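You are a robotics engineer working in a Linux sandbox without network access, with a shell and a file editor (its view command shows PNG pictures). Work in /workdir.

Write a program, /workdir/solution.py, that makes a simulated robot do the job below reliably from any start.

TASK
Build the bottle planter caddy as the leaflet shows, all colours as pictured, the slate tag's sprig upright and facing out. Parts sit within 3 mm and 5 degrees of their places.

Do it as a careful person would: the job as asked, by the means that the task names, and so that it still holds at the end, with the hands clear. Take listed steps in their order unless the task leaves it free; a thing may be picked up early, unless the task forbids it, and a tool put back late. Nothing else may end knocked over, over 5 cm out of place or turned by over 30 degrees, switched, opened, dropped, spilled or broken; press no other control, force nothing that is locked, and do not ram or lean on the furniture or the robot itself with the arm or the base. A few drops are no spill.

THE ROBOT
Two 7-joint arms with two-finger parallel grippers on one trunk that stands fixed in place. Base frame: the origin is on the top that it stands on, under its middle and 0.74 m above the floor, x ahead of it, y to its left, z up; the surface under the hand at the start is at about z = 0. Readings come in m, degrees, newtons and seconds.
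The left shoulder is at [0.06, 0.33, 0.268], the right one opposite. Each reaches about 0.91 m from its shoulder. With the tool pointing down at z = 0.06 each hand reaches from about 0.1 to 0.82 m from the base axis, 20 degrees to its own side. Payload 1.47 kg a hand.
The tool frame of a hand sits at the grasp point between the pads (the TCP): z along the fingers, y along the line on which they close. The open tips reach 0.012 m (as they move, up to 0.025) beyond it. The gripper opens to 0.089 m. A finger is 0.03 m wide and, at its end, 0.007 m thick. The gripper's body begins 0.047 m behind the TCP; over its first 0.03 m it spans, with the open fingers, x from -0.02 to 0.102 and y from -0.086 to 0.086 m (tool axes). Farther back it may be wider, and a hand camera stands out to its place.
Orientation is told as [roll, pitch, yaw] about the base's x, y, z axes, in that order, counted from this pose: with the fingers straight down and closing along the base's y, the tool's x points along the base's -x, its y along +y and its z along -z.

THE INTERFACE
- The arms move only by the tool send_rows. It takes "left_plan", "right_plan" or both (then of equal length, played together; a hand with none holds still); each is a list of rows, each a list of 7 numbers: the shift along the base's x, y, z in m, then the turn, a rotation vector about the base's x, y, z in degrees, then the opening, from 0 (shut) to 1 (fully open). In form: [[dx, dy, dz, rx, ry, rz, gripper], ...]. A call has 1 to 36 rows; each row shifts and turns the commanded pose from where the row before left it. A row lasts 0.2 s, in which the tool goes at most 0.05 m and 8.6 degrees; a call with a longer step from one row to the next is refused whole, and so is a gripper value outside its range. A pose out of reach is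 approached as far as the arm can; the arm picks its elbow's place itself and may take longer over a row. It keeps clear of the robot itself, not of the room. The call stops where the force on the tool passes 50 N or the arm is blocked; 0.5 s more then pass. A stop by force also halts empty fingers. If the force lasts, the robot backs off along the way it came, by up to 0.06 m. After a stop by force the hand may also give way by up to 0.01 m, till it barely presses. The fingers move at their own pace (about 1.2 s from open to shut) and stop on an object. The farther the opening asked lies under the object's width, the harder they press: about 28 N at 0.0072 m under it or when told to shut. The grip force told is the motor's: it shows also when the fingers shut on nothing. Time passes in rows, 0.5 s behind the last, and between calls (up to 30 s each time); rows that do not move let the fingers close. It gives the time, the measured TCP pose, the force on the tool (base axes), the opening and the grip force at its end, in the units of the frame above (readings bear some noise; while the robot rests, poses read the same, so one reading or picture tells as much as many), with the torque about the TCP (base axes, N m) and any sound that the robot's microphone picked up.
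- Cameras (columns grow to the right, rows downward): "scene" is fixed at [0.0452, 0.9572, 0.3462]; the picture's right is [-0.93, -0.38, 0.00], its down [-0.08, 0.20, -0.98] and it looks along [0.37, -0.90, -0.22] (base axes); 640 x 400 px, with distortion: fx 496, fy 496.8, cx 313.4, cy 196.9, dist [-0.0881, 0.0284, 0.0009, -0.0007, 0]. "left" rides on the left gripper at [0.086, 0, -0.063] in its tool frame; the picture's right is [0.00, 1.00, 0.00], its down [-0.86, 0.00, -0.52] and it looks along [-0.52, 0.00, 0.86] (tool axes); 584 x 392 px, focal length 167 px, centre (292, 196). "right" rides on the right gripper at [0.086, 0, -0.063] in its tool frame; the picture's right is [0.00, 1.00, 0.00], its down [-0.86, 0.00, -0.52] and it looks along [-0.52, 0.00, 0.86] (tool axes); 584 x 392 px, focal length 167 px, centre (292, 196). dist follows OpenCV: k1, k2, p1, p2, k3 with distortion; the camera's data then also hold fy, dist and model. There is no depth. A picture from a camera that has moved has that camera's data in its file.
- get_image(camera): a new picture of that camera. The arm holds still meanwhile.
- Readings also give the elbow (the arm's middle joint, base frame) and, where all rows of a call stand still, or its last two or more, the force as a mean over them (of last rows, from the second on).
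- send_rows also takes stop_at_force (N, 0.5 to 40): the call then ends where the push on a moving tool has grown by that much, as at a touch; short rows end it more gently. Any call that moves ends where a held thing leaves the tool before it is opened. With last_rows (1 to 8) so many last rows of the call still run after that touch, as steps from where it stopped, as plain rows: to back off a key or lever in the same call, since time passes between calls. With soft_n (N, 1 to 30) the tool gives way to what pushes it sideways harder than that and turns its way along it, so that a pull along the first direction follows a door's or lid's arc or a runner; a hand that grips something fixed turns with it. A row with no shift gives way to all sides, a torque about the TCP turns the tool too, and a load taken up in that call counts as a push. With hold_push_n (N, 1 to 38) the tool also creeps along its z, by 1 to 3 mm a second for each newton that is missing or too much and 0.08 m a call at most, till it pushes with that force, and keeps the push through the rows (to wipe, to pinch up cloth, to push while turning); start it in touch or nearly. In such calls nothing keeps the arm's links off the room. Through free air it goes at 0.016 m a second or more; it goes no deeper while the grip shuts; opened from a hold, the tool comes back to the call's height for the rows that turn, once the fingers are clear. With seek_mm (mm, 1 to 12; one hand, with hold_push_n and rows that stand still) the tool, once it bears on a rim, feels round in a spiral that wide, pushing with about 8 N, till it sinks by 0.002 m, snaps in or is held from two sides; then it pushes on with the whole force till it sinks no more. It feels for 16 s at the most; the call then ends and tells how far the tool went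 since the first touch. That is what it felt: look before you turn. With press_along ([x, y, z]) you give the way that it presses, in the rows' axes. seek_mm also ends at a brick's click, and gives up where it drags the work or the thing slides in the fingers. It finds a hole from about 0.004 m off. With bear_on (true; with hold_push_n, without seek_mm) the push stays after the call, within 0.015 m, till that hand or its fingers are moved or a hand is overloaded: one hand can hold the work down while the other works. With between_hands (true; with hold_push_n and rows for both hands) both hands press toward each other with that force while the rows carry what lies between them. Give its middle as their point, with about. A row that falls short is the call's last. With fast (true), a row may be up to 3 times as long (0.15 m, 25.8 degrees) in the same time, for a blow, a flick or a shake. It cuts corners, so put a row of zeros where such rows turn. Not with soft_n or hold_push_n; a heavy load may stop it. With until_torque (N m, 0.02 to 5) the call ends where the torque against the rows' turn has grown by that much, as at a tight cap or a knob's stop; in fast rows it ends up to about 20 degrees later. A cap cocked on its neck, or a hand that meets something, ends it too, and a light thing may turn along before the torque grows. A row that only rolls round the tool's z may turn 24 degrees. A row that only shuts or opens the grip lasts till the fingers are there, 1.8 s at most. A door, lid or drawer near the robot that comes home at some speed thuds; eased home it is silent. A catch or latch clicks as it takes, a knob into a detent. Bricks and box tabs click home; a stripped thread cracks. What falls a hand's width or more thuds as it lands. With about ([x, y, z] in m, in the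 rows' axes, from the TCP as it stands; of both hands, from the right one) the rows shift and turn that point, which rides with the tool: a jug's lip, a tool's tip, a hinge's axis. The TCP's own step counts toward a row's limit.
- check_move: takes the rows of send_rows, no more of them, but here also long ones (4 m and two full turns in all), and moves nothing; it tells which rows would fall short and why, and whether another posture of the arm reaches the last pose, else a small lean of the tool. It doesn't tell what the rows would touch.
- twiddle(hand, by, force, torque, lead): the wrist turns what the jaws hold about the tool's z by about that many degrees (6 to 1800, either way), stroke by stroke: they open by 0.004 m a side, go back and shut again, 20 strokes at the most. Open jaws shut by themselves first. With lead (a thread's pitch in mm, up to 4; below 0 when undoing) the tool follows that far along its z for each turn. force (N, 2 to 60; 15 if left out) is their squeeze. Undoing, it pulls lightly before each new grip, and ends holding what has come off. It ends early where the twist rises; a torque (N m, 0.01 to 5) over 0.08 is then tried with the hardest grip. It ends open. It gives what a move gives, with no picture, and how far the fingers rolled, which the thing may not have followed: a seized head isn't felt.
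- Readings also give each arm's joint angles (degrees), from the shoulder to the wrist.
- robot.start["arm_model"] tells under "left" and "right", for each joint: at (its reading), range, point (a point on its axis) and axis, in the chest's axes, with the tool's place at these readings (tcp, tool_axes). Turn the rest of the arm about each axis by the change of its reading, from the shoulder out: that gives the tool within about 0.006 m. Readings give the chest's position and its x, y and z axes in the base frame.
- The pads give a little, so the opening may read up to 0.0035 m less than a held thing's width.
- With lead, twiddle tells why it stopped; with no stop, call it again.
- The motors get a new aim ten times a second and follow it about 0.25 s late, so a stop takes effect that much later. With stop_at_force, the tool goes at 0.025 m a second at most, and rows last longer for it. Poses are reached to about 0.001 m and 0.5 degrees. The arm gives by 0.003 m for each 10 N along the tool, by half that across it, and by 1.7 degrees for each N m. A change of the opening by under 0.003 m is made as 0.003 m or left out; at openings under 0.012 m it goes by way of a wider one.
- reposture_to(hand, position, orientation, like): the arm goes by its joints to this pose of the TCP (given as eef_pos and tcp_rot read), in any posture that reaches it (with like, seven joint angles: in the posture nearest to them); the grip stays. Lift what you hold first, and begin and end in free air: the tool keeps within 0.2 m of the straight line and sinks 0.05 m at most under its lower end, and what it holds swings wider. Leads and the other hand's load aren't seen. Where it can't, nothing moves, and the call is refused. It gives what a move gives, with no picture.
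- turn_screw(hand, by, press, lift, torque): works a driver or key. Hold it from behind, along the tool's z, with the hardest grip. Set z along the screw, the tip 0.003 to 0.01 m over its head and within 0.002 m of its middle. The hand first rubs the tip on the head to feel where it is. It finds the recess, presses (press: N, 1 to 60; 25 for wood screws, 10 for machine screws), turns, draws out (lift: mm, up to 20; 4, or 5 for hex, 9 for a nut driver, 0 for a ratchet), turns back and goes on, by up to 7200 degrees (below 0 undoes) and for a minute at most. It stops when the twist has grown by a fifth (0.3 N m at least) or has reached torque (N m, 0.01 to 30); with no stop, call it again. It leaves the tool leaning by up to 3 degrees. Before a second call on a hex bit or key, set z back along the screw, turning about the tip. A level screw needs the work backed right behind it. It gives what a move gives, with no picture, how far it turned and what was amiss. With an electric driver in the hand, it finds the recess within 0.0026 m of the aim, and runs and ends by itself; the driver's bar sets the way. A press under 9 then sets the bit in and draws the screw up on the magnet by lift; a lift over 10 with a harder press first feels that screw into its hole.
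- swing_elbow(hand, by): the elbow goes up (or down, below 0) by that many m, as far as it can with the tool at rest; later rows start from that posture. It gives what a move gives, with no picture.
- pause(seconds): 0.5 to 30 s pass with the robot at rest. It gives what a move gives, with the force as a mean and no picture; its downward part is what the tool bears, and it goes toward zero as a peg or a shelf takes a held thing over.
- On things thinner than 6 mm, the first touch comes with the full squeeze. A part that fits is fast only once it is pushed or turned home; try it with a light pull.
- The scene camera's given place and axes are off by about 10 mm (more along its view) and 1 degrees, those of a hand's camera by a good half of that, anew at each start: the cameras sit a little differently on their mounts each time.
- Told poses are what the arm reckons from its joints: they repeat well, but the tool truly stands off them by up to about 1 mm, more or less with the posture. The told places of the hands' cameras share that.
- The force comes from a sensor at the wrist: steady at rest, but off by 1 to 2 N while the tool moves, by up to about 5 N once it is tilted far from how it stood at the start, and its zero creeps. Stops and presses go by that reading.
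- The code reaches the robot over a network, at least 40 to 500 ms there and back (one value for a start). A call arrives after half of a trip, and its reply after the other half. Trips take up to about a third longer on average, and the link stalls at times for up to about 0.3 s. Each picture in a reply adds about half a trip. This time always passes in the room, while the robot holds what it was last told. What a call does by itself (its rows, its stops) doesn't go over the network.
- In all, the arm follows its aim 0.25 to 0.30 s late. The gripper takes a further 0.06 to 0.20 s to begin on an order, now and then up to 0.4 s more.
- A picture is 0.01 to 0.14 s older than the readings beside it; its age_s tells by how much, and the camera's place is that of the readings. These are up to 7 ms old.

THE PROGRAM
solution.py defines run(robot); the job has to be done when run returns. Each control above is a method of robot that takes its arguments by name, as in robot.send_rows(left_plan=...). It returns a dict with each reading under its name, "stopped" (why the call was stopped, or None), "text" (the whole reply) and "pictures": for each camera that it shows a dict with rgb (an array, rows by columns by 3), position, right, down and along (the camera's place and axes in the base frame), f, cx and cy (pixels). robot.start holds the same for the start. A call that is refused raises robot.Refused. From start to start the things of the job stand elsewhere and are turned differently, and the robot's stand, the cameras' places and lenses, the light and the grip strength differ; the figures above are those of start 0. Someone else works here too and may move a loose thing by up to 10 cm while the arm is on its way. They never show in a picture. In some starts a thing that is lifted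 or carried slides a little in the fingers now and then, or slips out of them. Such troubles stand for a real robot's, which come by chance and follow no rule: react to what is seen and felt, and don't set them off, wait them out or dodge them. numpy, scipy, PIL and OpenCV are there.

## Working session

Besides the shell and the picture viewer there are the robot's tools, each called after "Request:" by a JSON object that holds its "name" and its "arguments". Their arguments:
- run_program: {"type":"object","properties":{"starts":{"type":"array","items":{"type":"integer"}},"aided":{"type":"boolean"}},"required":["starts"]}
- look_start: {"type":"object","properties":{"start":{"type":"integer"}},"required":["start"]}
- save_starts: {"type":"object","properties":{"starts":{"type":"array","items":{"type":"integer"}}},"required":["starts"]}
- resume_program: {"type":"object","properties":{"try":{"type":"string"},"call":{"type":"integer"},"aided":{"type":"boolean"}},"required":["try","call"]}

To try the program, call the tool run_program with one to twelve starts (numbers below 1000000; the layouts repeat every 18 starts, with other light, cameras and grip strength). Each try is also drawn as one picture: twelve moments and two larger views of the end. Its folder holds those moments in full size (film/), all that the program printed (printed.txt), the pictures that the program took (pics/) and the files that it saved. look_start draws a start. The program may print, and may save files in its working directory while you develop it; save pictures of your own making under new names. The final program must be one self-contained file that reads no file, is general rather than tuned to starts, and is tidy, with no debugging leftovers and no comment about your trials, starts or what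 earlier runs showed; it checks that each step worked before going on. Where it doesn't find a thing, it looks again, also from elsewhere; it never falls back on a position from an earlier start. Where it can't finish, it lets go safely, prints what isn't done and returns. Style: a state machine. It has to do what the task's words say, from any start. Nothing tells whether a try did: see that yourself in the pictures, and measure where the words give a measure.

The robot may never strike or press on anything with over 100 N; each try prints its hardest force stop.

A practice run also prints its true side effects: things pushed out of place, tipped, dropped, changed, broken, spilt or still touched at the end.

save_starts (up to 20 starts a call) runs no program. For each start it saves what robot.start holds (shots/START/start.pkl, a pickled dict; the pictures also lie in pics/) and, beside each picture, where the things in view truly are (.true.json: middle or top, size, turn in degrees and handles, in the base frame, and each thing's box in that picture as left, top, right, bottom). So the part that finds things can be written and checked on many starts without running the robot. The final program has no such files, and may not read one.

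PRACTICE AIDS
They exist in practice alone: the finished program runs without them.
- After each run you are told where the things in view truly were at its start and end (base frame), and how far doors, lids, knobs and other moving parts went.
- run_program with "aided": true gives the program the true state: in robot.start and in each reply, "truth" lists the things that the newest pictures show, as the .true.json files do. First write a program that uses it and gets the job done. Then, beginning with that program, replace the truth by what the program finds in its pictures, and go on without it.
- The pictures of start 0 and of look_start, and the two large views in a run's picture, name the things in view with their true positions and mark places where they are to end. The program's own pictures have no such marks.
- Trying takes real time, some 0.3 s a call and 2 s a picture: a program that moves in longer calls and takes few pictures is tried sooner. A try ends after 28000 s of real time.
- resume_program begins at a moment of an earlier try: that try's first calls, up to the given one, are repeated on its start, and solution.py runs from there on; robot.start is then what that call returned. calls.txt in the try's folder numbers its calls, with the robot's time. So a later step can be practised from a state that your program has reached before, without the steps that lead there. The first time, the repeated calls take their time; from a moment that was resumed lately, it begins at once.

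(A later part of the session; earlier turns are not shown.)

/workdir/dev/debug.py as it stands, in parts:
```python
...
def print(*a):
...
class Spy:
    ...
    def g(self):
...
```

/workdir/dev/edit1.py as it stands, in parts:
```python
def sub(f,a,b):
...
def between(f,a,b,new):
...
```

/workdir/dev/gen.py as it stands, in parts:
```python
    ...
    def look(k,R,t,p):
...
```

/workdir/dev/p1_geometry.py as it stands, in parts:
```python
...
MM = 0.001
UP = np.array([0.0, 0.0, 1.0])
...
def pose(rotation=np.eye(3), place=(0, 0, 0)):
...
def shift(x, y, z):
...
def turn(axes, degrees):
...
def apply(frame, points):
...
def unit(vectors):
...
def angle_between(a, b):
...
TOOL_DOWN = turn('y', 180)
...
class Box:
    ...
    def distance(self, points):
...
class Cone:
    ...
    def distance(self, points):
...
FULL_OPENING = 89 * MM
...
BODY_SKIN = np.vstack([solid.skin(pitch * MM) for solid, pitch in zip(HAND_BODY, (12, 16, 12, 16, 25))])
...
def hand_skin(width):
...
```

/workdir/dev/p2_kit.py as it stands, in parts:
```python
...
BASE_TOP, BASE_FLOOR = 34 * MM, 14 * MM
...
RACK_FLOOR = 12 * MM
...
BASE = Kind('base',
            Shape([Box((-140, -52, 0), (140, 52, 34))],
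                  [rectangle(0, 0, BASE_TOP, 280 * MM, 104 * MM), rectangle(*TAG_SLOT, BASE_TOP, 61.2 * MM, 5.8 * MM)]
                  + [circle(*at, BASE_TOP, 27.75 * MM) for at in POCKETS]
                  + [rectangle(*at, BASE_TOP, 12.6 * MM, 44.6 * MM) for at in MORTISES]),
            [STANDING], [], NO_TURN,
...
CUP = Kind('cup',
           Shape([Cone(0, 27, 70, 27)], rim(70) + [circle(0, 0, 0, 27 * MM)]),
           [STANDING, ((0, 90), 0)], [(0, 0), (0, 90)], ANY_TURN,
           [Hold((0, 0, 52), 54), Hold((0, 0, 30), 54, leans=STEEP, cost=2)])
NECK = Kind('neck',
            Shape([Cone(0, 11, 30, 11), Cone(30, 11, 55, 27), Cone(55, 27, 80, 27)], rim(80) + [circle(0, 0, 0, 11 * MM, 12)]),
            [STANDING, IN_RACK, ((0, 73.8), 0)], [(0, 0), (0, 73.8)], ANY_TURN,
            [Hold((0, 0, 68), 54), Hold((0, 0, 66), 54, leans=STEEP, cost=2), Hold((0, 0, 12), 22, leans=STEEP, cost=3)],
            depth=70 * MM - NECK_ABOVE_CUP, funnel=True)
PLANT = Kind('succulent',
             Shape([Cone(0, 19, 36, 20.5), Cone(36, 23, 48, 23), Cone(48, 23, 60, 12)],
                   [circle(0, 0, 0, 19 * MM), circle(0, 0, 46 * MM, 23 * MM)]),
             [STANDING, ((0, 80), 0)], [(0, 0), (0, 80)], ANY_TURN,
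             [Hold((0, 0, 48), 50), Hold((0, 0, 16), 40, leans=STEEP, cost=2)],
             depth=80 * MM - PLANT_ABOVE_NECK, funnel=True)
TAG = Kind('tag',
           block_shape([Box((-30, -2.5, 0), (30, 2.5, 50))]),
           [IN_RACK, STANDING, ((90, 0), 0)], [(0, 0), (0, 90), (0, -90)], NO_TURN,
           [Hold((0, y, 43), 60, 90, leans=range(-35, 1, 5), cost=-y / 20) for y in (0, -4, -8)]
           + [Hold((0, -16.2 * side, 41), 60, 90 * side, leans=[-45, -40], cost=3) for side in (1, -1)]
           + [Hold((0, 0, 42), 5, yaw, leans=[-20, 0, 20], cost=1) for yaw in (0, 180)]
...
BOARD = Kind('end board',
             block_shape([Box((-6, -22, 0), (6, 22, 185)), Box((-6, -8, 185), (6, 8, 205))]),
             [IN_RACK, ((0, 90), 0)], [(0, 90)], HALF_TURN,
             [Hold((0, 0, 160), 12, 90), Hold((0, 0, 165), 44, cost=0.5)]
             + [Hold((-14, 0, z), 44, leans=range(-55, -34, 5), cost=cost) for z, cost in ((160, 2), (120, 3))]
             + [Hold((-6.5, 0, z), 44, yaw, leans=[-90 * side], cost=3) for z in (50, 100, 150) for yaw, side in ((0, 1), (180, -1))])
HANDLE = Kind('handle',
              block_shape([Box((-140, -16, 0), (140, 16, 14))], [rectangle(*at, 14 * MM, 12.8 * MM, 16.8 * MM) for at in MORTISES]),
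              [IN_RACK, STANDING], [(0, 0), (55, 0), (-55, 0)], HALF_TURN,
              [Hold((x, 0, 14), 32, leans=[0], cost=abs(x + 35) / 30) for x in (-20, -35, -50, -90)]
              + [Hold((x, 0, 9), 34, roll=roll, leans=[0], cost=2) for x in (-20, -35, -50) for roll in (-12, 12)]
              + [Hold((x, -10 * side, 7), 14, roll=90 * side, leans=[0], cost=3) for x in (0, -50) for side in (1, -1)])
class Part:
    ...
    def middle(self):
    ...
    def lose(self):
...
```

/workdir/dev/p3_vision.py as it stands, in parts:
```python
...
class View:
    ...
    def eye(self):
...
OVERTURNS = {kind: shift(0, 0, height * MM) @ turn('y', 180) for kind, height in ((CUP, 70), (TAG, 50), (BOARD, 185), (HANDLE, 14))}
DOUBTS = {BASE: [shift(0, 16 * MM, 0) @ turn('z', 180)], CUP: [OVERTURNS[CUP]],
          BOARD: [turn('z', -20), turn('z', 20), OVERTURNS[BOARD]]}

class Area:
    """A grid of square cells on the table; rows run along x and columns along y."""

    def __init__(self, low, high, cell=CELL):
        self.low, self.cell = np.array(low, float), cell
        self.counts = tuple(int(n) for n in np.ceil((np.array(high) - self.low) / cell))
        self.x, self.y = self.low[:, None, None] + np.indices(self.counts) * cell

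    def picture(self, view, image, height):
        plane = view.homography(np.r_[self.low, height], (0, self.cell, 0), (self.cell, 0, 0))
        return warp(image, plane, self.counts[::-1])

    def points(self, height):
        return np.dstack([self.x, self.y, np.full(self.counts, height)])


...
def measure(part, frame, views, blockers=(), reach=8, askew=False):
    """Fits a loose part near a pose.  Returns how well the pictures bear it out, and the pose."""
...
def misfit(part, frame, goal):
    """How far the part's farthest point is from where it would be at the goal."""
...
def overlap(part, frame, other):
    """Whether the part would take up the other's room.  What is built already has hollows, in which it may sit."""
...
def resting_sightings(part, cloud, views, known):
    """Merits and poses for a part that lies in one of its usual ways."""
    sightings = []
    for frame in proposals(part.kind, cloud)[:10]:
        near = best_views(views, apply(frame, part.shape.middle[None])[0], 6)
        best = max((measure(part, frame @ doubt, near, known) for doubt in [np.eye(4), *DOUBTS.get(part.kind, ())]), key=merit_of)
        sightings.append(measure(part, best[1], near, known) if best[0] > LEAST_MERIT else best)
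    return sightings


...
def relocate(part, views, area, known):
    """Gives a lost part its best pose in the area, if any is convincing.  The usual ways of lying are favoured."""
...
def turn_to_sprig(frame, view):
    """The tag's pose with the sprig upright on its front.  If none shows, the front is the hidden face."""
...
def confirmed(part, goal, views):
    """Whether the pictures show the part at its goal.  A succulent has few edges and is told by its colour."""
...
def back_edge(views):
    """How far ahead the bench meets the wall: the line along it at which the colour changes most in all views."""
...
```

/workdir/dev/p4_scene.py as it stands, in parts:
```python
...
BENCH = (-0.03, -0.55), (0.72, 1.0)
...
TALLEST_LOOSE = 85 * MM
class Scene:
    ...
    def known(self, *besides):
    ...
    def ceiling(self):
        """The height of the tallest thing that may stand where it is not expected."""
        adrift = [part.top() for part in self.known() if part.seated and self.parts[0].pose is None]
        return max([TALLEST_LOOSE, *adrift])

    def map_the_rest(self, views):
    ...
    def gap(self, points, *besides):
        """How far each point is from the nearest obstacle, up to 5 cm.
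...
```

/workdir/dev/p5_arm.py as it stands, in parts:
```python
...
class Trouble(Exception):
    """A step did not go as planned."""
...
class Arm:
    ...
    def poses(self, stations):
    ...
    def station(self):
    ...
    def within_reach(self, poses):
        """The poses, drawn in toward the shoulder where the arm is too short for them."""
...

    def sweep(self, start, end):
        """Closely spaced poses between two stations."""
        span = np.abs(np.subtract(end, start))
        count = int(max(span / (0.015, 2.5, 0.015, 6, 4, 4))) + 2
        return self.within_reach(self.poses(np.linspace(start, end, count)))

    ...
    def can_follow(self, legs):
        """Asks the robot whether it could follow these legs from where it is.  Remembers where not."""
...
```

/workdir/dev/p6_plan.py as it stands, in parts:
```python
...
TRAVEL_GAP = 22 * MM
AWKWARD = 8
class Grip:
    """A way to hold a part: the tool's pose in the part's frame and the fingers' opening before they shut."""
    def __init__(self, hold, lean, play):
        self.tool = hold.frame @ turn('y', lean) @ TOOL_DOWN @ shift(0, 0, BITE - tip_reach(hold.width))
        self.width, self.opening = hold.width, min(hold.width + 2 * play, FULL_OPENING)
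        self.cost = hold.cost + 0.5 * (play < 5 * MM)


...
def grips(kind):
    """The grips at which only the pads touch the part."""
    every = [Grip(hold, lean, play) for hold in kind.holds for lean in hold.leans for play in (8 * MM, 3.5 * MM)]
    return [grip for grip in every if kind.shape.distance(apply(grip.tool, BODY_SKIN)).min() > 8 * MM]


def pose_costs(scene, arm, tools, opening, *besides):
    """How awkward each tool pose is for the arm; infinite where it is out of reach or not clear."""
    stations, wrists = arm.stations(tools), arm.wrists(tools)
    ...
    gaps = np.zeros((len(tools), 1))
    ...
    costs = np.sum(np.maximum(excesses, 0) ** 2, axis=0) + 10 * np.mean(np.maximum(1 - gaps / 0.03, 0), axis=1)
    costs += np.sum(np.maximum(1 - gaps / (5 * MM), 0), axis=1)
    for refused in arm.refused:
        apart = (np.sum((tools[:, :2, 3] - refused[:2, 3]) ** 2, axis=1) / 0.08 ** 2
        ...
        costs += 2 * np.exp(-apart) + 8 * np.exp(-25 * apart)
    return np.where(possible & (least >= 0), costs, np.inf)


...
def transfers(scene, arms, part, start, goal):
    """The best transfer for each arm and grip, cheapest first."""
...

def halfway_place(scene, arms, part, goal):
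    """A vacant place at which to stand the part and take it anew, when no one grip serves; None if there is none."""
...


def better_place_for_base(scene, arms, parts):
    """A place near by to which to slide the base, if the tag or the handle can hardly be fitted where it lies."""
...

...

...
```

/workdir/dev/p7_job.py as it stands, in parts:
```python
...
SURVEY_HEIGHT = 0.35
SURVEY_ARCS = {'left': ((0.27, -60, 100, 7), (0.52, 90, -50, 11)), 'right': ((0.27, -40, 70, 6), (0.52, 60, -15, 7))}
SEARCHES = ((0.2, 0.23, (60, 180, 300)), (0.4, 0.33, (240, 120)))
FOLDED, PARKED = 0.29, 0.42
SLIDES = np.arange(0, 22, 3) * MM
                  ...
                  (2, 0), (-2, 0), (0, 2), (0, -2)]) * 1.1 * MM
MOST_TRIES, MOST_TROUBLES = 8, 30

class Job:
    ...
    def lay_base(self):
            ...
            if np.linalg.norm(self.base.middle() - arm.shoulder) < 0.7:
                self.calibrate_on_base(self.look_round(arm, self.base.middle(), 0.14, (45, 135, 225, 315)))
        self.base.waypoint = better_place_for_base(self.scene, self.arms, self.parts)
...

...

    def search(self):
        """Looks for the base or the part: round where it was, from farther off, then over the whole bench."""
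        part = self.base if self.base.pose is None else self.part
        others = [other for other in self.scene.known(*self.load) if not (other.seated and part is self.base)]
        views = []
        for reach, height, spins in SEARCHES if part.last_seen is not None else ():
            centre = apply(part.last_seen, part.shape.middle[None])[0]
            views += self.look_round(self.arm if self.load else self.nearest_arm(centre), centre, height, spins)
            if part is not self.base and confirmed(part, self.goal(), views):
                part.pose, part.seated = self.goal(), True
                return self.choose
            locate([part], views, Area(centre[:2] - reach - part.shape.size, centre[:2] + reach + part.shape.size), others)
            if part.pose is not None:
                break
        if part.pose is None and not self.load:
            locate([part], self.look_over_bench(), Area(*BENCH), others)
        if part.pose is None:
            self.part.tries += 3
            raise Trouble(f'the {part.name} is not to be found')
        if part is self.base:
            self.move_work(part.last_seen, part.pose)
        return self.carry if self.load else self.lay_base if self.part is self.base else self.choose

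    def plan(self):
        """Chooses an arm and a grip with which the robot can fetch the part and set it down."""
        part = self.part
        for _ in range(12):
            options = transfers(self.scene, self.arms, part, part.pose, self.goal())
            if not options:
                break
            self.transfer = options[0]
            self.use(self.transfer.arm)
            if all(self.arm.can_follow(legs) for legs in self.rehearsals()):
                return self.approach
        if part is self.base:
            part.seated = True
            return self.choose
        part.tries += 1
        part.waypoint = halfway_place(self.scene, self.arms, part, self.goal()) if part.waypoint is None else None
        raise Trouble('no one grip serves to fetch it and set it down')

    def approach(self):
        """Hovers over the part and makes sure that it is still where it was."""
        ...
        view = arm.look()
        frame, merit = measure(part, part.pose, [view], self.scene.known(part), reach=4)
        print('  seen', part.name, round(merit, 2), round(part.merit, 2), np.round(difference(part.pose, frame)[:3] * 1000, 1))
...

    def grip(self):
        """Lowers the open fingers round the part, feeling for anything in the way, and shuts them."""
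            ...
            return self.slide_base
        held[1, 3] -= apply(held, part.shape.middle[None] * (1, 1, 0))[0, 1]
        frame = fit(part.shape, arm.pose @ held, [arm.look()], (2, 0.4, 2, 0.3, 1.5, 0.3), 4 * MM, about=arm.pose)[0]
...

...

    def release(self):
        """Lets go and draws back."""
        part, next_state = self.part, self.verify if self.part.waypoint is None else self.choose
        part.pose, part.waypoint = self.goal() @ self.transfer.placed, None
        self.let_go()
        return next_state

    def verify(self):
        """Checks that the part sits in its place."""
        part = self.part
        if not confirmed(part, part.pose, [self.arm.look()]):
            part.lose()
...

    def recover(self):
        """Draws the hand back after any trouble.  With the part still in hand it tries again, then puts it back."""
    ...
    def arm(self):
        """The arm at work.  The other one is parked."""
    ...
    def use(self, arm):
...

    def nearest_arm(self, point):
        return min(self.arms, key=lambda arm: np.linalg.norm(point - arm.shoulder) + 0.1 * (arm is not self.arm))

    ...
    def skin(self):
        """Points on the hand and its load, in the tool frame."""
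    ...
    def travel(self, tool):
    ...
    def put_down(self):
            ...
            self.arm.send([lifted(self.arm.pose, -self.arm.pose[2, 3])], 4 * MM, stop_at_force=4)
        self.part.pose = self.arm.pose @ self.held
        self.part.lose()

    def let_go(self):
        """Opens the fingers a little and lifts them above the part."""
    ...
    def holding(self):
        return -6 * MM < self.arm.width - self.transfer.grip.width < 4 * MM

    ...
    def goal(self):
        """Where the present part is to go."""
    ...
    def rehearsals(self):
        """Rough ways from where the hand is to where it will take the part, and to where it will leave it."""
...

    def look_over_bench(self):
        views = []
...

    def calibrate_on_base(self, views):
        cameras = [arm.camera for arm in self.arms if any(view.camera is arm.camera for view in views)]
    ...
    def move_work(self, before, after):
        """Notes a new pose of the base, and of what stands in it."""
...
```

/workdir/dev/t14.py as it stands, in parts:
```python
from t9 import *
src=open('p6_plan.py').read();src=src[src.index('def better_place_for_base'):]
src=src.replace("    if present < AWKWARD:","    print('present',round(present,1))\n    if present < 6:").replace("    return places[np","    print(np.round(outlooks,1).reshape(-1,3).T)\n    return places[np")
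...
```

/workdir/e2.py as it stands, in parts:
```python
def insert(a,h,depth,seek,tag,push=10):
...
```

```bash
cd /workdir/dev; cat edit1.py build.py debug.py xdrop.py sl.sh final.py; cat lib.py | head -60
```

```text
def sub(f,a,b):
    s=open(f).read(); assert s.count(a)==1,(f,s.count(a),a); open(f,'w').write(s.replace(a,b))
def between(f,a,b,new):
    s=open(f).read(); i=s.index(a); j=s.index(b,i); open(f,'w').write(s[:i]+new+s[j:])
import glob,sys,re,os
D=os.path.dirname(os.path.abspath(__file__))
s=''.join(open(f).read() for f in sorted(glob.glob(D+'/p[0-9]_*.py')))
if 'final' not in sys.argv:
    j=open(D+'/p7_job.py').read();j=j[j.index('# States'):j.index('# Helpers')]
    s+='\nSTATES = %r\n'%re.findall(r'def (\w+)\(self\)',j)+open(D+'/debug.py').read()
for a in sys.argv[1:]:
    if a.endswith('.py'): s+=open(D+'/'+a).read()
    elif '=' in a: s+='\n'+a+'\n'
compile(s,'solution.py','exec');open(D+'/../solution.py','w').write(s);print(len(s.split('\n')),'lines')


# ---- development hooks (not part of the final program)
import pickle, time
np.set_printoptions(precision=1, suppress=True, linewidth=200)
LOG = {'views': [], 'truth': {}, 'events': []}
_T0 = time.time()
_out = open('log.txt', 'w')
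_print = print
def print(*a):
    _out.write(' '.join(map(str, a)) + '\n'); _out.flush()
    if not str(a[0]).startswith(' '): _print(*a)
class Spy:
    def __init__(s, robot):
        s.r, s.start, s.Refused, s.n, s.t, s.job = robot, robot.start, robot.Refused, 0, 0, None
    def __getattr__(s, name):
        def call(**k):
            r = getattr(s.r, name)(**k); s.n += 1; s.t = r.get('t', s.t)
            if name == 'send_rows':
                h = 'left' if 'left_plan' in k else 'right'; rows = np.array(k[h + '_plan'])
                print('    #%d t%.0f %s n%d d%s r%s g%.0f %s-> p%s w%.1f F%s j%s %s' % (s.n, s.t, h[0], len(rows), rows[:, :3].sum(0) * 1e3, rows[:, 3:6].sum(0), rows[-1, 6] * 89,
                      'F%g ' % k['stop_at_force'] if 'stop_at_force' in k else 'press ' if 'soft_n' in k else '', np.array(r[h + '_eef_pos']) * 1e3, r[h + '_grip_width'] * 1e3, np.array(r[h + '_ft_force']), np.int32(r[h + '_joint angles']), (r['stopped'] or '').replace('the force on the tool changed by as much as was asked', 'touch')[:90]))
                extra = [l for l in r['text'].split('\n') if 'reach' in l or 'sound' in l or 'heard' in l]
                if extra: print('    !!', extra)
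            elif name == 'check_move':
                print('    #%d check %s' % (s.n, r['text'][:20] + re.sub(r'^[^(]*', '', r['text'])[:200]))
            elif name == 'get_image':
                s.truth = r.get('truth')
            else:
                h = k['hand']; print('    #%d %s %s -> p%s j%s %s' % (s.n, name, h[0], np.array(r[h + '_eef_pos']) * 1e3, np.int32(r[h + '_joint angles']), r['stopped'] or ''))
            return r
        return call
_look = Arm.look
def look(self):
    v = _look(self); job = self.robot.job
    LOG['views'].append(dict(n=self.robot.n, hand=self.name, jpg=cv2.imencode('.png', v.rgb)[1], told=v.told, lens=v.lens, tool=v.tool, width=v.width, error=self.camera.error.copy(), cast=self.camera.cast,
                             poses=[p.pose for p in job.parts], seated=[p.seated for p in job.parts], merits=[p.merit for p in job.parts], held=job.held, part=job.parts.index(job.part), state=job.now, truth=self.robot.truth))
    print('    #%d view %d' % (self.robot.n, len(LOG['views']) - 1))
    return v
Arm.look = look
def _wrap(name):
    f = getattr(Job, name)
    def g(self):
        self.now = name
        print(' [%s] %s t%.0f real%.0f' % (name, self.part.name, self.robot.t, time.time() - _T0))
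        r = f(self)
        if name == 'plan' and self.transfer:
            t = self.transfer; print('  option', t.arm.name, round(t.cost, 1), 'open', t.grip.opening, t.arm.stations(np.array([self.pick_pose(), self.goal() @ t.placed @ t.grip.tool])).dot(np.diag([1e3, 1, 1e3, 1, 1, 1])).round().tolist())
        if name in ('survey', 'lay_base'):
            print('  cams', [difference(np.eye(4), a.camera.error) * ([1e3] * 3 + [57.3] * 3) for a in sorted(self.arms, key=lambda a: a.name)])
        if name == 'survey':
            LOG['gaps'] = np.float16(self.scene.gaps[:, :, :60]); LOG['wall'] = self.scene.wall; print('  wall', self.scene.wall)
            for p in self.parts: print('  found', p.name, None if p.pose is None else p.middle() * 1e3, round(p.merit, 2))
        return r
    setattr(Job, name, g)
for _n in STATES: _wrap(_n)
def run(robot):
    spy = Spy(robot); job = spy.job = Job(spy); job.now = ''
    LOG['start'] = {k: v for k, v in robot.start.items() if k != 'pictures'}
    try:
        job.run()
    finally:
        import resource
        print('sim', spy.t, 'MB', resource.getrusage(0).ru_maxrss // 1024, 'cpu', round(time.process_time()), 'real', round(time.time() - _T0), 'views', len(LOG['views']))
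        pickle.dump(LOG, open('log.pkl', 'wb'))

# ---- injected drops (development only): DROPS = chance per part index, MOST_DROPS per run
DROPS = {k: 0.3 for k in range(1, 14)}
MOST_DROPS = 99
_plain = Spy.__getattr__
_D = dict(rng=None, due={}, n=0)
def _getattr(s, name):
    call = _plain(s, name)
    if name != 'send_rows': return call
    def send(**k):
        job = s.job
        if _D['rng'] is None: _D['rng'] = np.random.default_rng(int(s.start['pictures']['left']['rgb'].sum()))
        rng = _D['rng']; i = job.parts.index(job.part)
        if job.held is None or i == 0 or 'soft_n' in k or job.now not in ('grip', 'carry'): return call(**k)
        if i not in _D['due']: _D['due'][i] = rng.integers(1, 32) if rng.random() < DROPS.get(i, 0) and _D['n'] < MOST_DROPS else 1e9
        key = 'left_plan' if 'left_plan' in k else 'right_plan'; rows = [list(r) for r in k[key]]
        if job.now == 'carry' and np.sum(np.array(rows)[:, 2]) < -0.005: _D['due'][i] = min(_D['due'][i], len(rows) - 1) if _D['due'][i] < 1e8 else 1e9
        if _D['due'][i] >= len(rows):
            _D['due'][i] -= len(rows); return call(**k)
        n = int(_D['due'][i]); _D['due'][i] = 1e9; _D['n'] += 1; shut = rows[0][6]
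        rows = rows[:n + 4]
        for r in rows[n:]: r[6] = min(1.0, shut + 0.26)
        r = call(**{key: rows}); call(**{key: [[0, 0, 0, 0, 0, 0, rows[-1][6]]] * 3}); r = call(**{key: [[0, 0, 0, 0, 0, 0, shut]]})
        print(' DROP', job.part.name, np.round(r[key[:-5] + '_eef_pos'], 3).tolist())
        return dict(r, stopped='the held thing left the tool')
    return send
Spy.__getattr__ = _getattr
#!/bin/bash
# sl.sh RUN 'start regex' N : compact log excerpt
awk -v pat="$2" '$0 ~ pat {f=1} f' /workdir/runs/$1/log.txt | head -${3:-40} | sed -E 's/ r\[[^]]*\]//; s/ +/ /g; s/\[ /[/g; s/stopped in row [0-9]+ \((left|right) hand\): //; s/ real[0-9]+//' | if [ -z "$4" ]; then sed -E 's/ j\[[^]]*\]//'; else cat; fi | cut -c1-${W:-170}
"""final.py RUNPREFIX: last true error (mm, against the true base) and tilt of each seated part, from the aided logs"""
from showlog import *
import os
np.set_printoptions(precision=1,suppress=True,linewidth=200)
def tname(p):
    w=p.name.split();return {'base':'caddy base','cup':w[0]+' bottle cup','neck':w[0]+' bottle neck','succulent':p.name,'tag':'engraved slate tag','board':'end board','handle':'handle bar'}[w[-1]]
def true_of(d,p,near):
    c=[x for x in d['truth'] or [] if x['name']==tname(p)]
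    return min(c,key=lambda x:np.linalg.norm(x['centre']-near)) if c else None
if __name__=='__main__':
  for f in sorted(glob.glob(f'/workdir/runs/{sys.argv[1]}*/log.pkl')):
    L=pickle.load(open(f,'rb'));out=[]
    for k in range(1,14):
        for d in L['views'][::-1]:
            P=mkparts(d);p=P[k]
            if P[0].pose is None or not p.seated and not(d['state']=='verify' and d['part']==k): continue
            b=true_of(d,P[0],P[0].middle())
            if not b: continue
            B=P[0].pose.copy();B[:2,3]=b['centre'][:2]
            m=apply(B@p.seat,p.shape.middle[None])[0];x=true_of(d,p,m)
            if x and np.linalg.norm(x['centre']-m)<.1:
                out.append('%s%.1f/%d'%(p.kind.name[0],1e3*np.linalg.norm((x['centre']-m)[:2]),x['tilt']));break
    print(f.split('/')[-2],' '.join(out))
"""offline helpers"""
import glob,pickle,time,sys,os
D=os.path.dirname(os.path.abspath(__file__))
for f in sorted(glob.glob(D+'/p[0-9]_*.py')): exec(compile(open(f).read(),f,'exec'))
np.set_printoptions(precision=2,suppress=True,linewidth=170)
def load(n):
    f=sorted(glob.glob(f'/workdir/runs/00[89]_start{n}/survey.pkl')+glob.glob(f'/workdir/runs/010_start{n}/survey.pkl'))[-1]
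    st,L=pickle.load(open(f,'rb'));T={}
    for h,p,l,t in L:
        for x in t or []:
            if 'size' in x and 'centre' in x: T[(x['name'],tuple(x['centre']))]=x
    cams={h:Camera() for h in('left','right')}
    V=[View(cams[h],p,shift(*l[h+'_eef_pos'])@turn('xyz',l[h+'_tcp_rot'])@TOOL_DOWN,l[h+'_grip_width']) for h,p,l,t in L]
    return st,cams,V,list(T.values())
def truth_of(T,part):
    w=part.name.split();k={'base':'caddy base','cup':w[0]+' bottle cup','neck':w[0]+' bottle neck','succulent':part.name,'tag':'engraved slate tag','board':'end board','handle':'handle bar'}[w[-1]]
    return [t for t in T if t['name']==k]
def draw(view,items,sc=2):
    im=cv2.resize(view.rgb,None,fx=sc,fy=sc,interpolation=cv2.INTER_CUBIC)
    for shape,frame in items:
        s=shape.outline(apply(inverse(frame),view.eye[None])[0]);u,d=view.project(apply(frame,s[:,:3]))
        for p in u[d>.02]: cv2.circle(im,(int((p[0]+.5)*sc),int((p[1]+.5)*sc)),1 if sc>2 else 0,(255,0,255),-1)
    return im
def save(ims,cols,name='a'):
    ims=list(ims)
    while len(ims)%cols: ims.append(ims[0]*0)
    cv2.imwrite(f'/workdir/tmp/{name}.png',np.vstack([np.hstack(ims[i:i+cols]) for i in range(0,len(ims),cols)])[...,::-1])
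```

```bash
cd /workdir/dev; cat > /tmp/ed.py <<'EOF'
import sys; sys.path.insert(0,'/workdir/dev')
from edit1 import *
# p3
between('p3_vision.py', "DOUBTS = {BASE", "\n\n\nclass Area", '''# Poses that colour alone does not tell apart, by the kind of part and whether it is upright.
DOUBTS = {(BASE, True): [shift(0, 16 * MM, 0) @ turn('z', 180)], (BOARD, True): [turn('z', -20), turn('z', 20)],
          (BOARD, False): [OVERTURNS[BOARD]], (CUP, False): [OVERTURNS[CUP]]}''')
sub('p3_vision.py', """        best = max((measure(part, frame @ doubt, near, known) for doubt in [np.eye(4), *DOUBTS.get(part.kind, ())]), key=merit_of)
""", """        doubts = [np.eye(4), *DOUBTS.get((part.kind, frame[2, 2] > 0.9), ())]
        best = max((measure(part, frame @ doubt, near, known) for doubt in doubts), key=merit_of)
""")
# p4
sub('p4_scene.py', """        return max([TALLEST_LOOSE, *adrift])
""", """        fallen = [min(2 * part.shape.size + BASE_TOP, 0.25) for part in self.parts[1:] if part.pose is None and part.last_seen is not None]
        return max([TALLEST_LOOSE, *adrift, *fallen])
""")
# p5
sub('p5_arm.py', """    def sweep(self, start, end):""", '''    def dislike(self, poses):
        """A cost, up to 10 for each failure, for poses like those at which the arm has failed."""
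        costs = np.zeros(len(poses))
        for refused in self.refused:
            apart = (np.sum((poses[:, :2, 3] - refused[:2, 3]) ** 2, axis=1) / 0.08 ** 2
                     + np.sum((poses[:, :3, :3] - refused[:3, :3]) ** 2, axis=(1, 2)) / 0.3)
            costs += 2 * np.exp(-apart) + 8 * np.exp(-25 * apart)
        return costs

    def sweep(self, start, end):''')
# p6
between('p6_plan.py', "    costs += np.sum(np.maximum(1 - gaps / (5 * MM), 0), axis=1)\n", "    return np.where(possible", "    costs += np.sum(np.maximum(1 - gaps / (5 * MM), 0), axis=1) + arm.dislike(tools)\n")
sub('p6_plan.py', """        self.width, self.opening = hold.width, min(hold.width + 2 * play, FULL_OPENING)
""", """        self.middle, self.width, self.opening = hold.frame[:3, 3], hold.width, min(hold.width + 2 * play, FULL_OPENING)
""")
sub('p6_plan.py', """    return [grip for grip in every if kind.shape.distance(apply(grip.tool, BODY_SKIN)).min() > 8 * MM]
""", """    return [grip for grip in every if kind.shape.distance(apply(grip.tool, BODY_SKIN)).min() > 8 * MM
            and (kind is BASE or kind.shape.distance(apply(grip.tool, hand_skin(grip.width))).min() > -2 * MM)]
""")
between('p6_plan.py', "def halfway_place", "def better_place_for_base", '''def vacant_places(scene, part):
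    """Poses at which the part could be put down: in its rack, where it lies, or where a round part stood at first."""
    origins = [other for other in scene.parts[1:] if other.origin is not None]
    places = [other.origin for other in origins if other.kind is part.kind and other.origin[2, 3] > 4 * MM]
    spots = [part.middle()] + [other.origin[:3, 3] for other in origins if other.kind.round and other.origin[2, 3] < 4 * MM]
    for x, y, _ in sorted(spots, key=lambda spot: np.linalg.norm(spot - part.middle())):
        for perch in part.kind.perches:
            upright = perch[2, 2] > 0.99
            for yaw in range(0, 360 // len(part.kind.twins) if upright else 360, 45):
                place = shift(x, y, 0) @ turn('z', yaw) @ perch
                points = apply(place, part.shape.skin)
                if scene.gap(np.maximum(points, (-np.inf, -np.inf, 10 * MM)), part).min() > 15 * MM:
                    places.append(place)
    return [place for place in places if misfit(part, part.pose, place) > 10 * MM
            and not any(overlap(part, place, other) for other in scene.known(part))]


def halfway_place(scene, arms, part, goal):
    """A place at which to put the part down and take it anew; None if it is better brought straight to its goal.

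    A succulent can swivel between the pads, so it goes to its seat only from standing on the table.
    """
    def cost(start, end):
        if part.kind is PLANT and end is goal and (start[2, 2] < 0.99 or start[2, 3] > 2 * RACK_FLOOR):
            return np.inf
        return min([option.cost for option in transfers(scene, arms, part, start, end)] + [np.inf])

    best, least = None, cost(part.pose, goal)
    for tried, place in enumerate(vacant_places(scene, part) if least > 1.5 * AWKWARD else ()):
        if least < 1.5 * AWKWARD + tried / 4:
            break
        first = cost(part.pose, place) + 4
        if first < least:
            total = first + min(cost(place, goal), 25 + angle_between(UP, place[:3, 2]) / 10)
            best, least = (place, total) if total < least else (best, least)
    return best


''')
EOF
python3 /tmp/ed.py; sed -n 1,20p t18.py; cat gen.py | head -40; cat drops.py; cat showlog.py
```

```text
from final import *
import time,re,os
class R: pass
def setup(n,extra=True):
    L=load_log(n);S=[d for d in L['views'] if d['state']=='survey'];d0=[d for d in L['views'] if d['state']=='lay_base'][0]
    r=R();r.start=L['start'];arms=[Arm(r,'left'),Arm(r,'right')];P=mkparts(d0);sc=Scene(P,[a.shoulder[:2] for a in arms])
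    if P[10].pose[0,1]<0: P[10].pose=P[10].pose@turn('z',180)
    f=f'../runs/017_{n[4:]}/extra.pkl';cache=f'../tmp/gaps_{n}.npy'
    if n[:3]=='016' and os.path.exists(f):
        if not os.path.exists(cache):
            line=[l for l in open(f'../runs/{n}/log.txt') if 'cams' in l][-1];cams={}
            for h,t in zip(('left','right'),re.findall(r'array\(\[([^]]*)\]',line)): cams[h]=Camera();cams[h].error=nudge(np.array(t.split(','),float)/([1e3]*3+[57.3]*3))
            sc.map_the_rest([mkview(d,cams[d['hand']]) for d in S+pickle.load(open(f,'rb'))[:6]]);np.save(cache,sc.gaps)
        sc.gaps=np.load(cache)
    else: sc.gaps=np.float32(L['gaps'])
    return arms,P,sc
def show(arms,P,sc,frame,k=10,top=4):
    P=[copy.copy(p) for p in P];sc=copy.copy(sc);sc.parts=P;P[0].pose=frame
    for p in P[1:k]: p.pose=frame@p.seat
    p=P[k];goal=frame@p.seat
from drops import *
import time
COLOURS['pot']=([(0.1,-0.1),(0.23,-0.35)],0.09,(-3.8,-1.6))
def _lik(self,colour):
    c=self.__dict__.setdefault('_c',{})
    if colour not in c: c[colour]=self.match(colour)
    return c[colour]
View.likeness=_lik
def patches(part): return [(part.shape.solids[:1],'pot'),(part.shape.solids[1:],part.colour)] if part.kind is PLANT else [(part.shape.solids,part.colour)]
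def colour_match(part, frame, views, blockers=()):
    sums = np.zeros((2, 2))
    for view in views:
        clear = view.clear([other for other in blockers if hides(other, view, part.shape, frame)])
        inside = view.silhouette(part.shape.solids, frame)
        band = view.silhouette(part.shape.solids, frame, 5) & ~view.silhouette(part.shape.solids, frame, 1)
        likeness = view.likeness(part.colour)
        if part.kind is PLANT:
            pot, leaves = (view.silhouette(solids, frame) for solids in (part.shape.solids[:1], part.shape.solids[1:]))
            from_above = apply(inverse(frame), view.eye[None])[0, 2] > POT_HEIGHT
            likeness = np.where(leaves & (~pot | from_above), likeness, np.where(pot, view.likeness('pot'), np.maximum(likeness, view.likeness('pot'))))
        sums += [(likeness[mask & clear].sum(), np.sum(mask & clear)) for mask in (inside, band)]
    shares = sums[:, 0] / np.maximum(sums[:, 1], 30)
    return shares[0] - 0.7 * shares[1]
POT_HEIGHT=.036
def surface(shape,count):
    rng=np.random.default_rng(0);pts=shape.middle+rng.uniform(-1,1,(200000,3))*(np.ptp(shape.corners,axis=0)/2+2*MM)
    pts=pts[np.abs(shape.distance(pts))<.5*MM];keep=[0];d=np.full(len(pts),np.inf)
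    for _ in range(count-1):
        d=np.minimum(d,np.linalg.norm(pts-pts[keep[-1]],axis=1));keep.append(d.argmax())
    pts=pts[keep];n=unit(np.stack([shape.distance(pts+e)-shape.distance(pts-e) for e in np.eye(3)*1.5*MM],1))
    return pts,n
def tumbles(part,views,area,known,N=2000,keep=24):
    colours=[part.colour]+['pot']*(part.kind is PLANT);shape=part.shape
    heights=np.arange(0,0.2+shape.size/2,CELL*4/3)
    volumes=[]
    for colour in colours:
        cloud=ColourCloud(views,colour,area,[o for o in known if o.colour==colour]);volumes.append(np.dstack([cloud.layer(z) for z in heights]))
    if len(volumes)>1: volumes[0]=np.maximum(volumes[0],.5*volumes[1])
    volumes=np.pad(np.array(volumes+[np.max(volumes,0)]),((0,0),(1,1),(1,1),(1,1)));volumes[:-1,:,:,0]=-1
    step=np.array([CELL,CELL,heights[1]]);low=np.r_[area.low,0]
"""the lost episodes of the drop runs"""
from final import *
import itertools
def episodes(prefix,states=('lost','search')):
    for f in sorted(glob.glob(f'/workdir/runs/{prefix}*/log.pkl')):
        L=pickle.load(open(f,'rb'));V=L['views']
        for (st,k),g in itertools.groupby(range(len(V)),lambda i:(V[i]['state'],V[i]['part'])):
            if st in states:
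                idx=list(g);P=mkparts(V[idx[0]]);p=P[k];c=[x for i in idx for x in V[i]['truth'] or [] if x['name']==tname(p)]
                if p.kind is BOARD:
                    other=[q for q in P if q.kind is BOARD and q.pose is not None]
                    c=[x for x in c if not any(np.linalg.norm(x['centre']-q.middle())<.01 for q in other)]
                    if len(other)==0 and c: c=[min(c,key=lambda x:np.linalg.norm(x['centre'][:2]-V[idx[0]]['tool'][:2,3]))]
                yield f.split('/')[-2],L,idx,k,P,(c[-1] if c else None)
if __name__=='__main__':
    for n,(run,L,idx,k,P,x) in enumerate(episodes(sys.argv[1])):
        t=L['views'][idx[0]]['tool'][:3,3]
        if x is None: print(n,run[9:],P[k].name,'unseen');continue
        b=apply(inverse(P[0].pose),np.array([x['centre']]))[0]
        print(n,run[9:],idx[0],P[k].name,'z',round(x['centre'][2]*1e3),'tilt',x['tilt'],'away',round(np.linalg.norm(x['centre'][:2]-t[:2])*1e3),'ONBASE' if abs(b[0])<.16 and abs(b[1])<.07 else '')
"""showlog.py RUN cols scale idx... : montage of logged views with the believed poses drawn"""
import sys,pickle,cv2,numpy as np,glob
exec(''.join(open(f).read() for f in sorted(glob.glob('/workdir/dev/p[0-9]_*.py'))))
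def load_log(run): return pickle.load(open((glob.glob(f'/workdir/runs/{run}/log.pkl')+glob.glob(f'/workdir/runs/{run}*/log.pkl'))[0],'rb'))
def mkview(d,cam=None):
    if cam is None:
        cam=Camera();cam.error=d['error'].copy();cam.cast=d['cast']
    rgb=cv2.imdecode(d['jpg'],1);t=d['told']
    return View(cam,dict(rgb=rgb,position=t[:3,3],right=t[:3,0],down=t[:3,1],along=t[:3,2],f=d['lens'][0,0],cx=d['lens'][0,2]+.5,cy=d['lens'][1,2]+.5),d['tool'],d['width'])
def mkparts(d):
    parts=leaflet_parts()
    for p,T,s,m in zip(parts,d['poses'],d['seated'],d['merits']): p.pose,p.seated,p.merit=T,s,m
    return parts
def picture(d,scale,marks=True,v=None,parts=None):
    v=v or mkview(d);im=cv2.resize(np.uint8(255*(v.rgb/255.)**0.75),None,fx=scale,fy=scale,interpolation=cv2.INTER_CUBIC)
    for p in (parts or mkparts(d)) if marks else ():
        if p.pose is None: continue
        s=p.shape.outline(apply(inverse(p.pose),v.eye[None])[0]);px,z=v.project(apply(p.pose,s[:,:3]))
        for q in (px[z>.02]+.5)*scale-.5: cv2.circle(im,tuple(np.int32(np.rint(q))),0 if scale<1.5 else 1,(0,255,255),-1)
    return im
def montage(ims,cols):
    ims=list(ims)
    while len(ims)%cols: ims.append(ims[0]*0)
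    cv2.imwrite('/workdir/tmp/a.png',np.vstack([np.hstack(ims[i:i+cols]) for i in range(0,len(ims),cols)])[...,::-1])
if __name__=='__main__':
    L=load_log(sys.argv[1]);ims=[]
    for a in sys.argv[4:]:
        d=L['views'][int(a.rstrip('n'))];im=picture(d,float(sys.argv[3]),not a.endswith('n'));cv2.putText(im,f"{a} {d['state']}",(4,14),0,.5,(255,0,0),1);ims.append(im)
    montage(ims,int(sys.argv[2]))
```

```bash
cd /workdir/dev; cat > /tmp/ed.py <<'EOF'
import sys; sys.path.insert(0,'/workdir/dev')
from edit1 import *
f='p7_job.py'
sub(f,"SEARCHES = ((0.2, 0.23, (60, 180, 300)), (0.4, 0.33, (240, 120)))\n","FOUR_SIDES = (45, 135, 225, 315)\n")
sub(f,"MOST_TRIES, MOST_TROUBLES = 8, 30","MOST_TRIES, MOST_TROUBLES = 12, 40")
sub(f,"0.14, (45, 135, 225, 315)))","0.14, FOUR_SIDES))")
between(f,"    def search(self):","    def approach(self):",'''    def search(self):
        """Looks for the base or the part round where it was, or else over the whole bench, and then from near by."""
        part = self.base if self.base.pose is None else self.part
        others = [other for other in self.scene.known(*self.load) if not (other.seated and part is self.base)]
        views = []
        if part.last_seen is not None:
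            centre = apply(part.last_seen, part.shape.middle[None])[0]
            views = self.look_round(self.nearest_arm(centre), centre, 0.3, range(30, 360, 60), aside=0.05)
            relocate(part, views, Area(centre[:2] - 0.4, centre[:2] + 0.4), others)
        if part.pose is None and not self.load:
            views += self.look_over_bench()
            relocate(part, views, Area(*BENCH), others)
        if part.pose is None:
            self.part.tries += 3
            raise Trouble(f'the {part.name} is not to be found')
        if part is self.base:
            self.move_work(part.last_seen, part.pose)
            return self.carry if self.load else self.lay_base if self.part is self.base else self.choose
        return self.inspect

    def inspect(self):
        """Looks at a part that was lost from all sides, to tell how it lies."""
        part, centre = self.part, self.part.middle()
        views = self.look_round(self.nearest_arm(centre), centre, 0.13, range(30, 360, 60), aside=0.04)
        if np.linalg.norm((self.goal() - part.pose)[:2, 3]) < 0.07 and confirmed(part, self.goal(), views):
            part.pose, part.seated = self.goal(), not (part.askew and part.kind.funnel)
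            return self.choose
        reach, part.last_seen = part.shape.size + 0.06, part.pose
        relocate(part, views, Area(centre[:2] - reach, centre[:2] + reach), self.scene.known(part))
        if part.pose is None:
            part.tries += 2
            raise Trouble('it is not where it seemed to be')
        if part.kind is TAG:
            part.pose = turn_to_sprig(part.pose, max(views, key=lambda view: abs(unit(view.eye - centre) @ part.pose[:3, 1])))
        return self.choose

    def plan(self):
        """Chooses an arm and a grip with which the robot can fetch the part and set it down."""
        part = self.part
        if part is not self.base:
            part.waypoint = None
            part.waypoint = halfway_place(self.scene, self.arms, part, self.goal())
        for _ in range(12):
            options = transfers(self.scene, self.arms, part, part.pose, self.goal())
            if not options:
                break
            self.transfer = options[0]
            self.use(self.transfer.arm)
            if all(self.arm.can_follow(legs) for legs in self.rehearsals()):
                return self.approach
        if part is self.base:
            part.seated = True
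            return self.choose
        part.tries += 2
        part.lose()
        raise Trouble('no grip serves to fetch it and set it down')

''')
sub(f,"frame, merit = measure(part, part.pose, [view], self.scene.known(part), reach=4)","merit, frame = measure(part, part.pose, [view], self.scene.known(part), 2 if part.askew else 4, part.askew)")
sub(f,"apply(held, part.shape.middle[None] * (1, 1, 0))[0, 1]","apply(held, grip.middle[None])[0, 1]")
between(f,"    def release(self):","    def verify(self):",'''    def release(self):
        """Lets go and draws back."""
        part = self.part
        part.pose, part.askew = self.goal() @ self.transfer.placed, False
        self.let_go()
        if part.waypoint is None:
            return self.verify
        part.lose()
        return self.search

''')
sub(f,"""    def nearest_arm(self, point):
        return min(""","""    def nearest_arm(self, point):
        return self.arm if self.load else min(""")
sub(f,"""        self.part.pose = self.arm.pose @ self.held
        self.part.lose()
""","""        self.part.pose, self.part.askew = self.arm.pose @ self.held, self.part is not self.base
        self.part.lose()
""")
sub(f,"        return -6 * MM < self.arm.width - self.transfer.grip.width < 4 * MM","        return max(self.transfer.grip.width - 6 * MM, 0.7 * MM) < self.arm.width < self.transfer.grip.width + 4 * MM")
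between(f,"    def look_over_bench(self):","    def calibrate_on_base",'''    def look_from(self, tools):
        """A list with a picture from the first of these poses that is clear; empty if none is."""
        points = apply(tools, self.skin())
        clear = ((self.scene.gap(points, *self.load).min(1) > TRAVEL_GAP) & (points[..., 2].min(1) > self.scene.ceiling() + 15 * MM)
                 & (self.arm.dislike(tools) < 9))
        if not clear.any():
            return []
        self.travel(tools[clear.argmax()])
        view = self.arm.look()
        view.load = [copy.copy(part) for part in self.load]
        return [view]

    def look_over_bench(self):
        """Pictures from two arcs for each arm.  Those taken so far tell how far ahead there is room."""
        views = []
        for arm in self.arms[:]:
            self.use(arm)
            for radius, first, last, count in SURVEY_ARCS[arm.name]:
                way, farthest = 1 if last > first else -1, back_edge(views) - 0.1 if views else np.inf
                for i, azimuth in enumerate(np.linspace(first, last, count)):
                    spin = 180 - 90 * way + (-30, 0, 30, 0)[i % 4]
                    tools = arm.poses([(radius, azimuth, SURVEY_HEIGHT, spin, -10 * way * (i % 2), 8 - 8 * (i % 3))])
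                    tools[:, 0, 3] = np.minimum(tools[:, 0, 3], farthest)
                    views += self.look_from(tools)
        return views

    def look_round(self, arm, point, height, spins, aside=0.0):
        """Pictures from above a point, with the camera on different sides of it and the hand that far aside."""
        self.use(arm)
        radius, azimuth = arm.stations(shift(*point)[None] @ TOOL_DOWN)[0, :2]
        views = []
        for spin in spins if arm.station[3] < 180 else spins[::-1]:
            stations = [(max(radius, 0.24 + aside), azimuth, z, spin, 0, 0) for z in np.arange(height, 0.46, 0.02)]
            views += self.look_from(arm.within_reach(arm.poses(stations) @ shift(aside, 0, 0)))
        return views

''')
EOF
python3 /tmp/ed.py; python3 build.py; cat > t25.py <<'EOF'
from showlog import *
for k in (BASE,CUP,NECK,PLANT,TAG,BOARD,HANDLE):
    G=grips(k);print(k.name,len(G),sum(len(h.leans)*2 for h in k.holds))
    for h in k.holds:
        ok=[l for l in h.leans if any(np.allclose(g.tool,Grip(h,l,.008).tool) for g in G)]
        print('   ',np.round(h.frame[:3,3]*1e3),h.width,ok)
EOF
python3 t25.py
```

```text
1865 lines
base 8 8
    [-35.   8.  29.] 0.023 [0]
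    [-35.   8.  29.] 0.023 [0]
    [35.  8. 29.] 0.023 [0]
    [35.  8. 29.] 0.023 [0]
cup 56 56
    [ 0.  0. 52.] 0.054 [-50, -40, -30, -20, -10, 0, 10, 20, 30, 40, 50]
    [ 0.  0. 30.] 0.054 [60, 75, 90, 105, 120, 135, 150, 165, 180, -165, -150, -135, -120, -105, -90, -75, -60]
neck 80 90
    [ 0.  0. 68.] 0.054 [-50, -40, -30, -20, -10, 0, 10, 20, 30, 40, 50]
    [ 0.  0. 66.] 0.054 [60, 75, 90, 105, 120, 135, -135, -120, -105, -90, -75, -60]
    [ 0.  0. 12.] 0.022 [60, 75, 90, 105, 120, 135, 150, 165, 180, -165, -150, -135, -120, -105, -90, -75, -60]
succulent 56 56
    [ 0.  0. 48.] 0.05 [-50, -40, -30, -20, -10, 0, 10, 20, 30, 40, 50]
    [ 0.  0. 16.] 0.04 [60, 75, 90, 105, 120, 135, 150, 165, 180, -165, -150, -135, -120, -105, -90, -75, -60]
tag 84 84
    [ 0.  0. 43.] 0.06 [-35, -30, -25, -20, -15, -10, -5, 0]
    [ 0. -4. 43.] 0.06 [-35, -30, -25, -20, -15, -10, -5, 0]
    [ 0. -8. 43.] 0.06 [-35, -30, -25, -20, -15, -10, -5, 0]
    [  0. -16.  41.] 0.06 [-45, -40]
    [ 0. 16. 41.] 0.06 [-45, -40]
    [ 0.  0. 42.] 0.005 [-20, 0, 20]
    [ 0.  0. 42.] 0.005 [-20, 0, 20]
    [ 0.  0. 25.] 0.005 [-135, -45, 45, 135]
    [ 0.  0. 25.] 0.005 [-135, -45, 45, 135]
end board 76 76
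    [  0.   0. 160.] 0.012 [-50, -40, -30, -20, -10, 0, 10, 20, 30, 40, 50]
    [  0.   0. 165.] 0.044 [-50, -40, -30, -20, -10, 0, 10, 20, 30, 40, 50]
    [-14.   0. 160.] 0.044 [-55, -50, -45, -40, -35]
    [-14.   0. 120.] 0.044 [-55, -50, -45, -40, -35]
    [-7.  0. 50.] 0.044 [-90]
    [-7.  0. 50.] 0.044 [90]
    [ -7.   0. 100.] 0.044 [-90]
    [ -7.   0. 100.] 0.044 [90]
    [ -7.   0. 150.] 0.044 [-90]
    [ -7.   0. 150.] 0.044 [90]
handle 28 28
    [-20.   0.  14.] 0.032 [0]
    [-35.   0.  14.] 0.032 [0]
    [-50.   0.  14.] 0.032 [0]
    [-90.   0.  14.] 0.032 [0]
    [-20.   0.   9.] 0.034 [0]
    [-20.   0.   9.] 0.034 [0]
    [-35.   0.   9.] 0.034 [0]
    [-35.   0.   9.] 0.034 [0]
    [-50.   0.   9.] 0.034 [0]
    [-50.   0.   9.] 0.034 [0]
    [  0. -10.   7.] 0.014 [0]
    [ 0. 10.  7.] 0.014 [0]
    [-50. -10.   7.] 0.014 [0]
    [-50.  10.   7.] 0.014 [0]
```

```bash
cd /workdir/dev; cat > /tmp/ed.py <<'EOF'
import sys; sys.path.insert(0,'/workdir/dev')
from edit1 import *
f='p7_job.py'
between(f,"    def release(self):","    def recover(self):",'''    def release(self):
        """Lets go and draws back."""
        part, next_state = self.part, self.verify if self.part.waypoint is None else self.inspect
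        part.pose, part.waypoint, part.askew = self.goal() @ self.transfer.placed, None, False
        self.let_go()
        return next_state

    def verify(self):
        """Checks that the part sits in its place."""
        self.part.seated = confirmed(self.part, self.part.pose, [self.arm.look()])
        return self.choose if self.part.seated else self.inspect

''')
sub(f,"""            relocate(part, views, Area(centre[:2] - 0.4, centre[:2] + 0.4), others)
""","""            relocate(part, views, Area(centre[:2] - 0.4, centre[:2] + 0.4), others)
            if part.pose is None and part is not self.base and confirmed(part, self.goal(), views):
                part.pose = self.goal()
""")
sub(f,'"""Looks at a part that was lost from all sides, to tell how it lies."""','"""Looks at the part from near by and from all sides, to tell how it lies."""')
EOF
python3 /tmp/ed.py; python3 build.py xdrop.py 'MOST_DROPS=3'; cat t17.py | head -30
```

```text
1889 lines
from final import *
import collections
R=collections.defaultdict(list)
for f in sorted(glob.glob('/workdir/runs/01[268]*/log.pkl')):
    L=pickle.load(open(f,'rb'))
    for i,d in enumerate(L['views']):
        if d['state'] not in('verify','release') or d['poses'][0] is None: continue
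        P=mkparts(d);k=d['part'];v=mkview(d)
        def ev(p,g):
            fr,s=fit(p.shape,g,[v],(2,2,1,3,3,1));return s,colour_match(p,g,[v]),1e3*misfit(p,fr,g)
        p=P[k]
        if p.pose is None: continue
        r=ev(p,p.pose);R[p.kind.name,'+'].append(r)
        for j in {1:[2,4],2:[3,5],3:[6],4:[5,7],5:[6,8],6:[9],8:[10],7:[11],9:[12],11:[13],12:[13]}.get(k,[]):
            R[P[j].kind.name,'-'].append(ev(P[j],P[0].pose@P[j].seat))
for k in sorted(R):
    a=np.array(R[k]);print(k,len(a),'support',np.nanpercentile(a[:,0],[0,10,50,90,100]).round(2).tolist(),'colour',np.percentile(a[:,1],[0,10,50,90,100]).round(2).tolist(),'misfit',a[:,2:].max(0))
for k in sorted(R):
    a=np.nan_to_num(np.array(R[k]));s=a[:,0]+a[:,1];print(k,np.round(np.sort(s)[:4] if k[1]=='+' else np.sort(s)[-4:],2), np.round(a[np.argsort(s)[:2] if k[1]=='+' else np.argsort(s)[-2:]],2).tolist())
```

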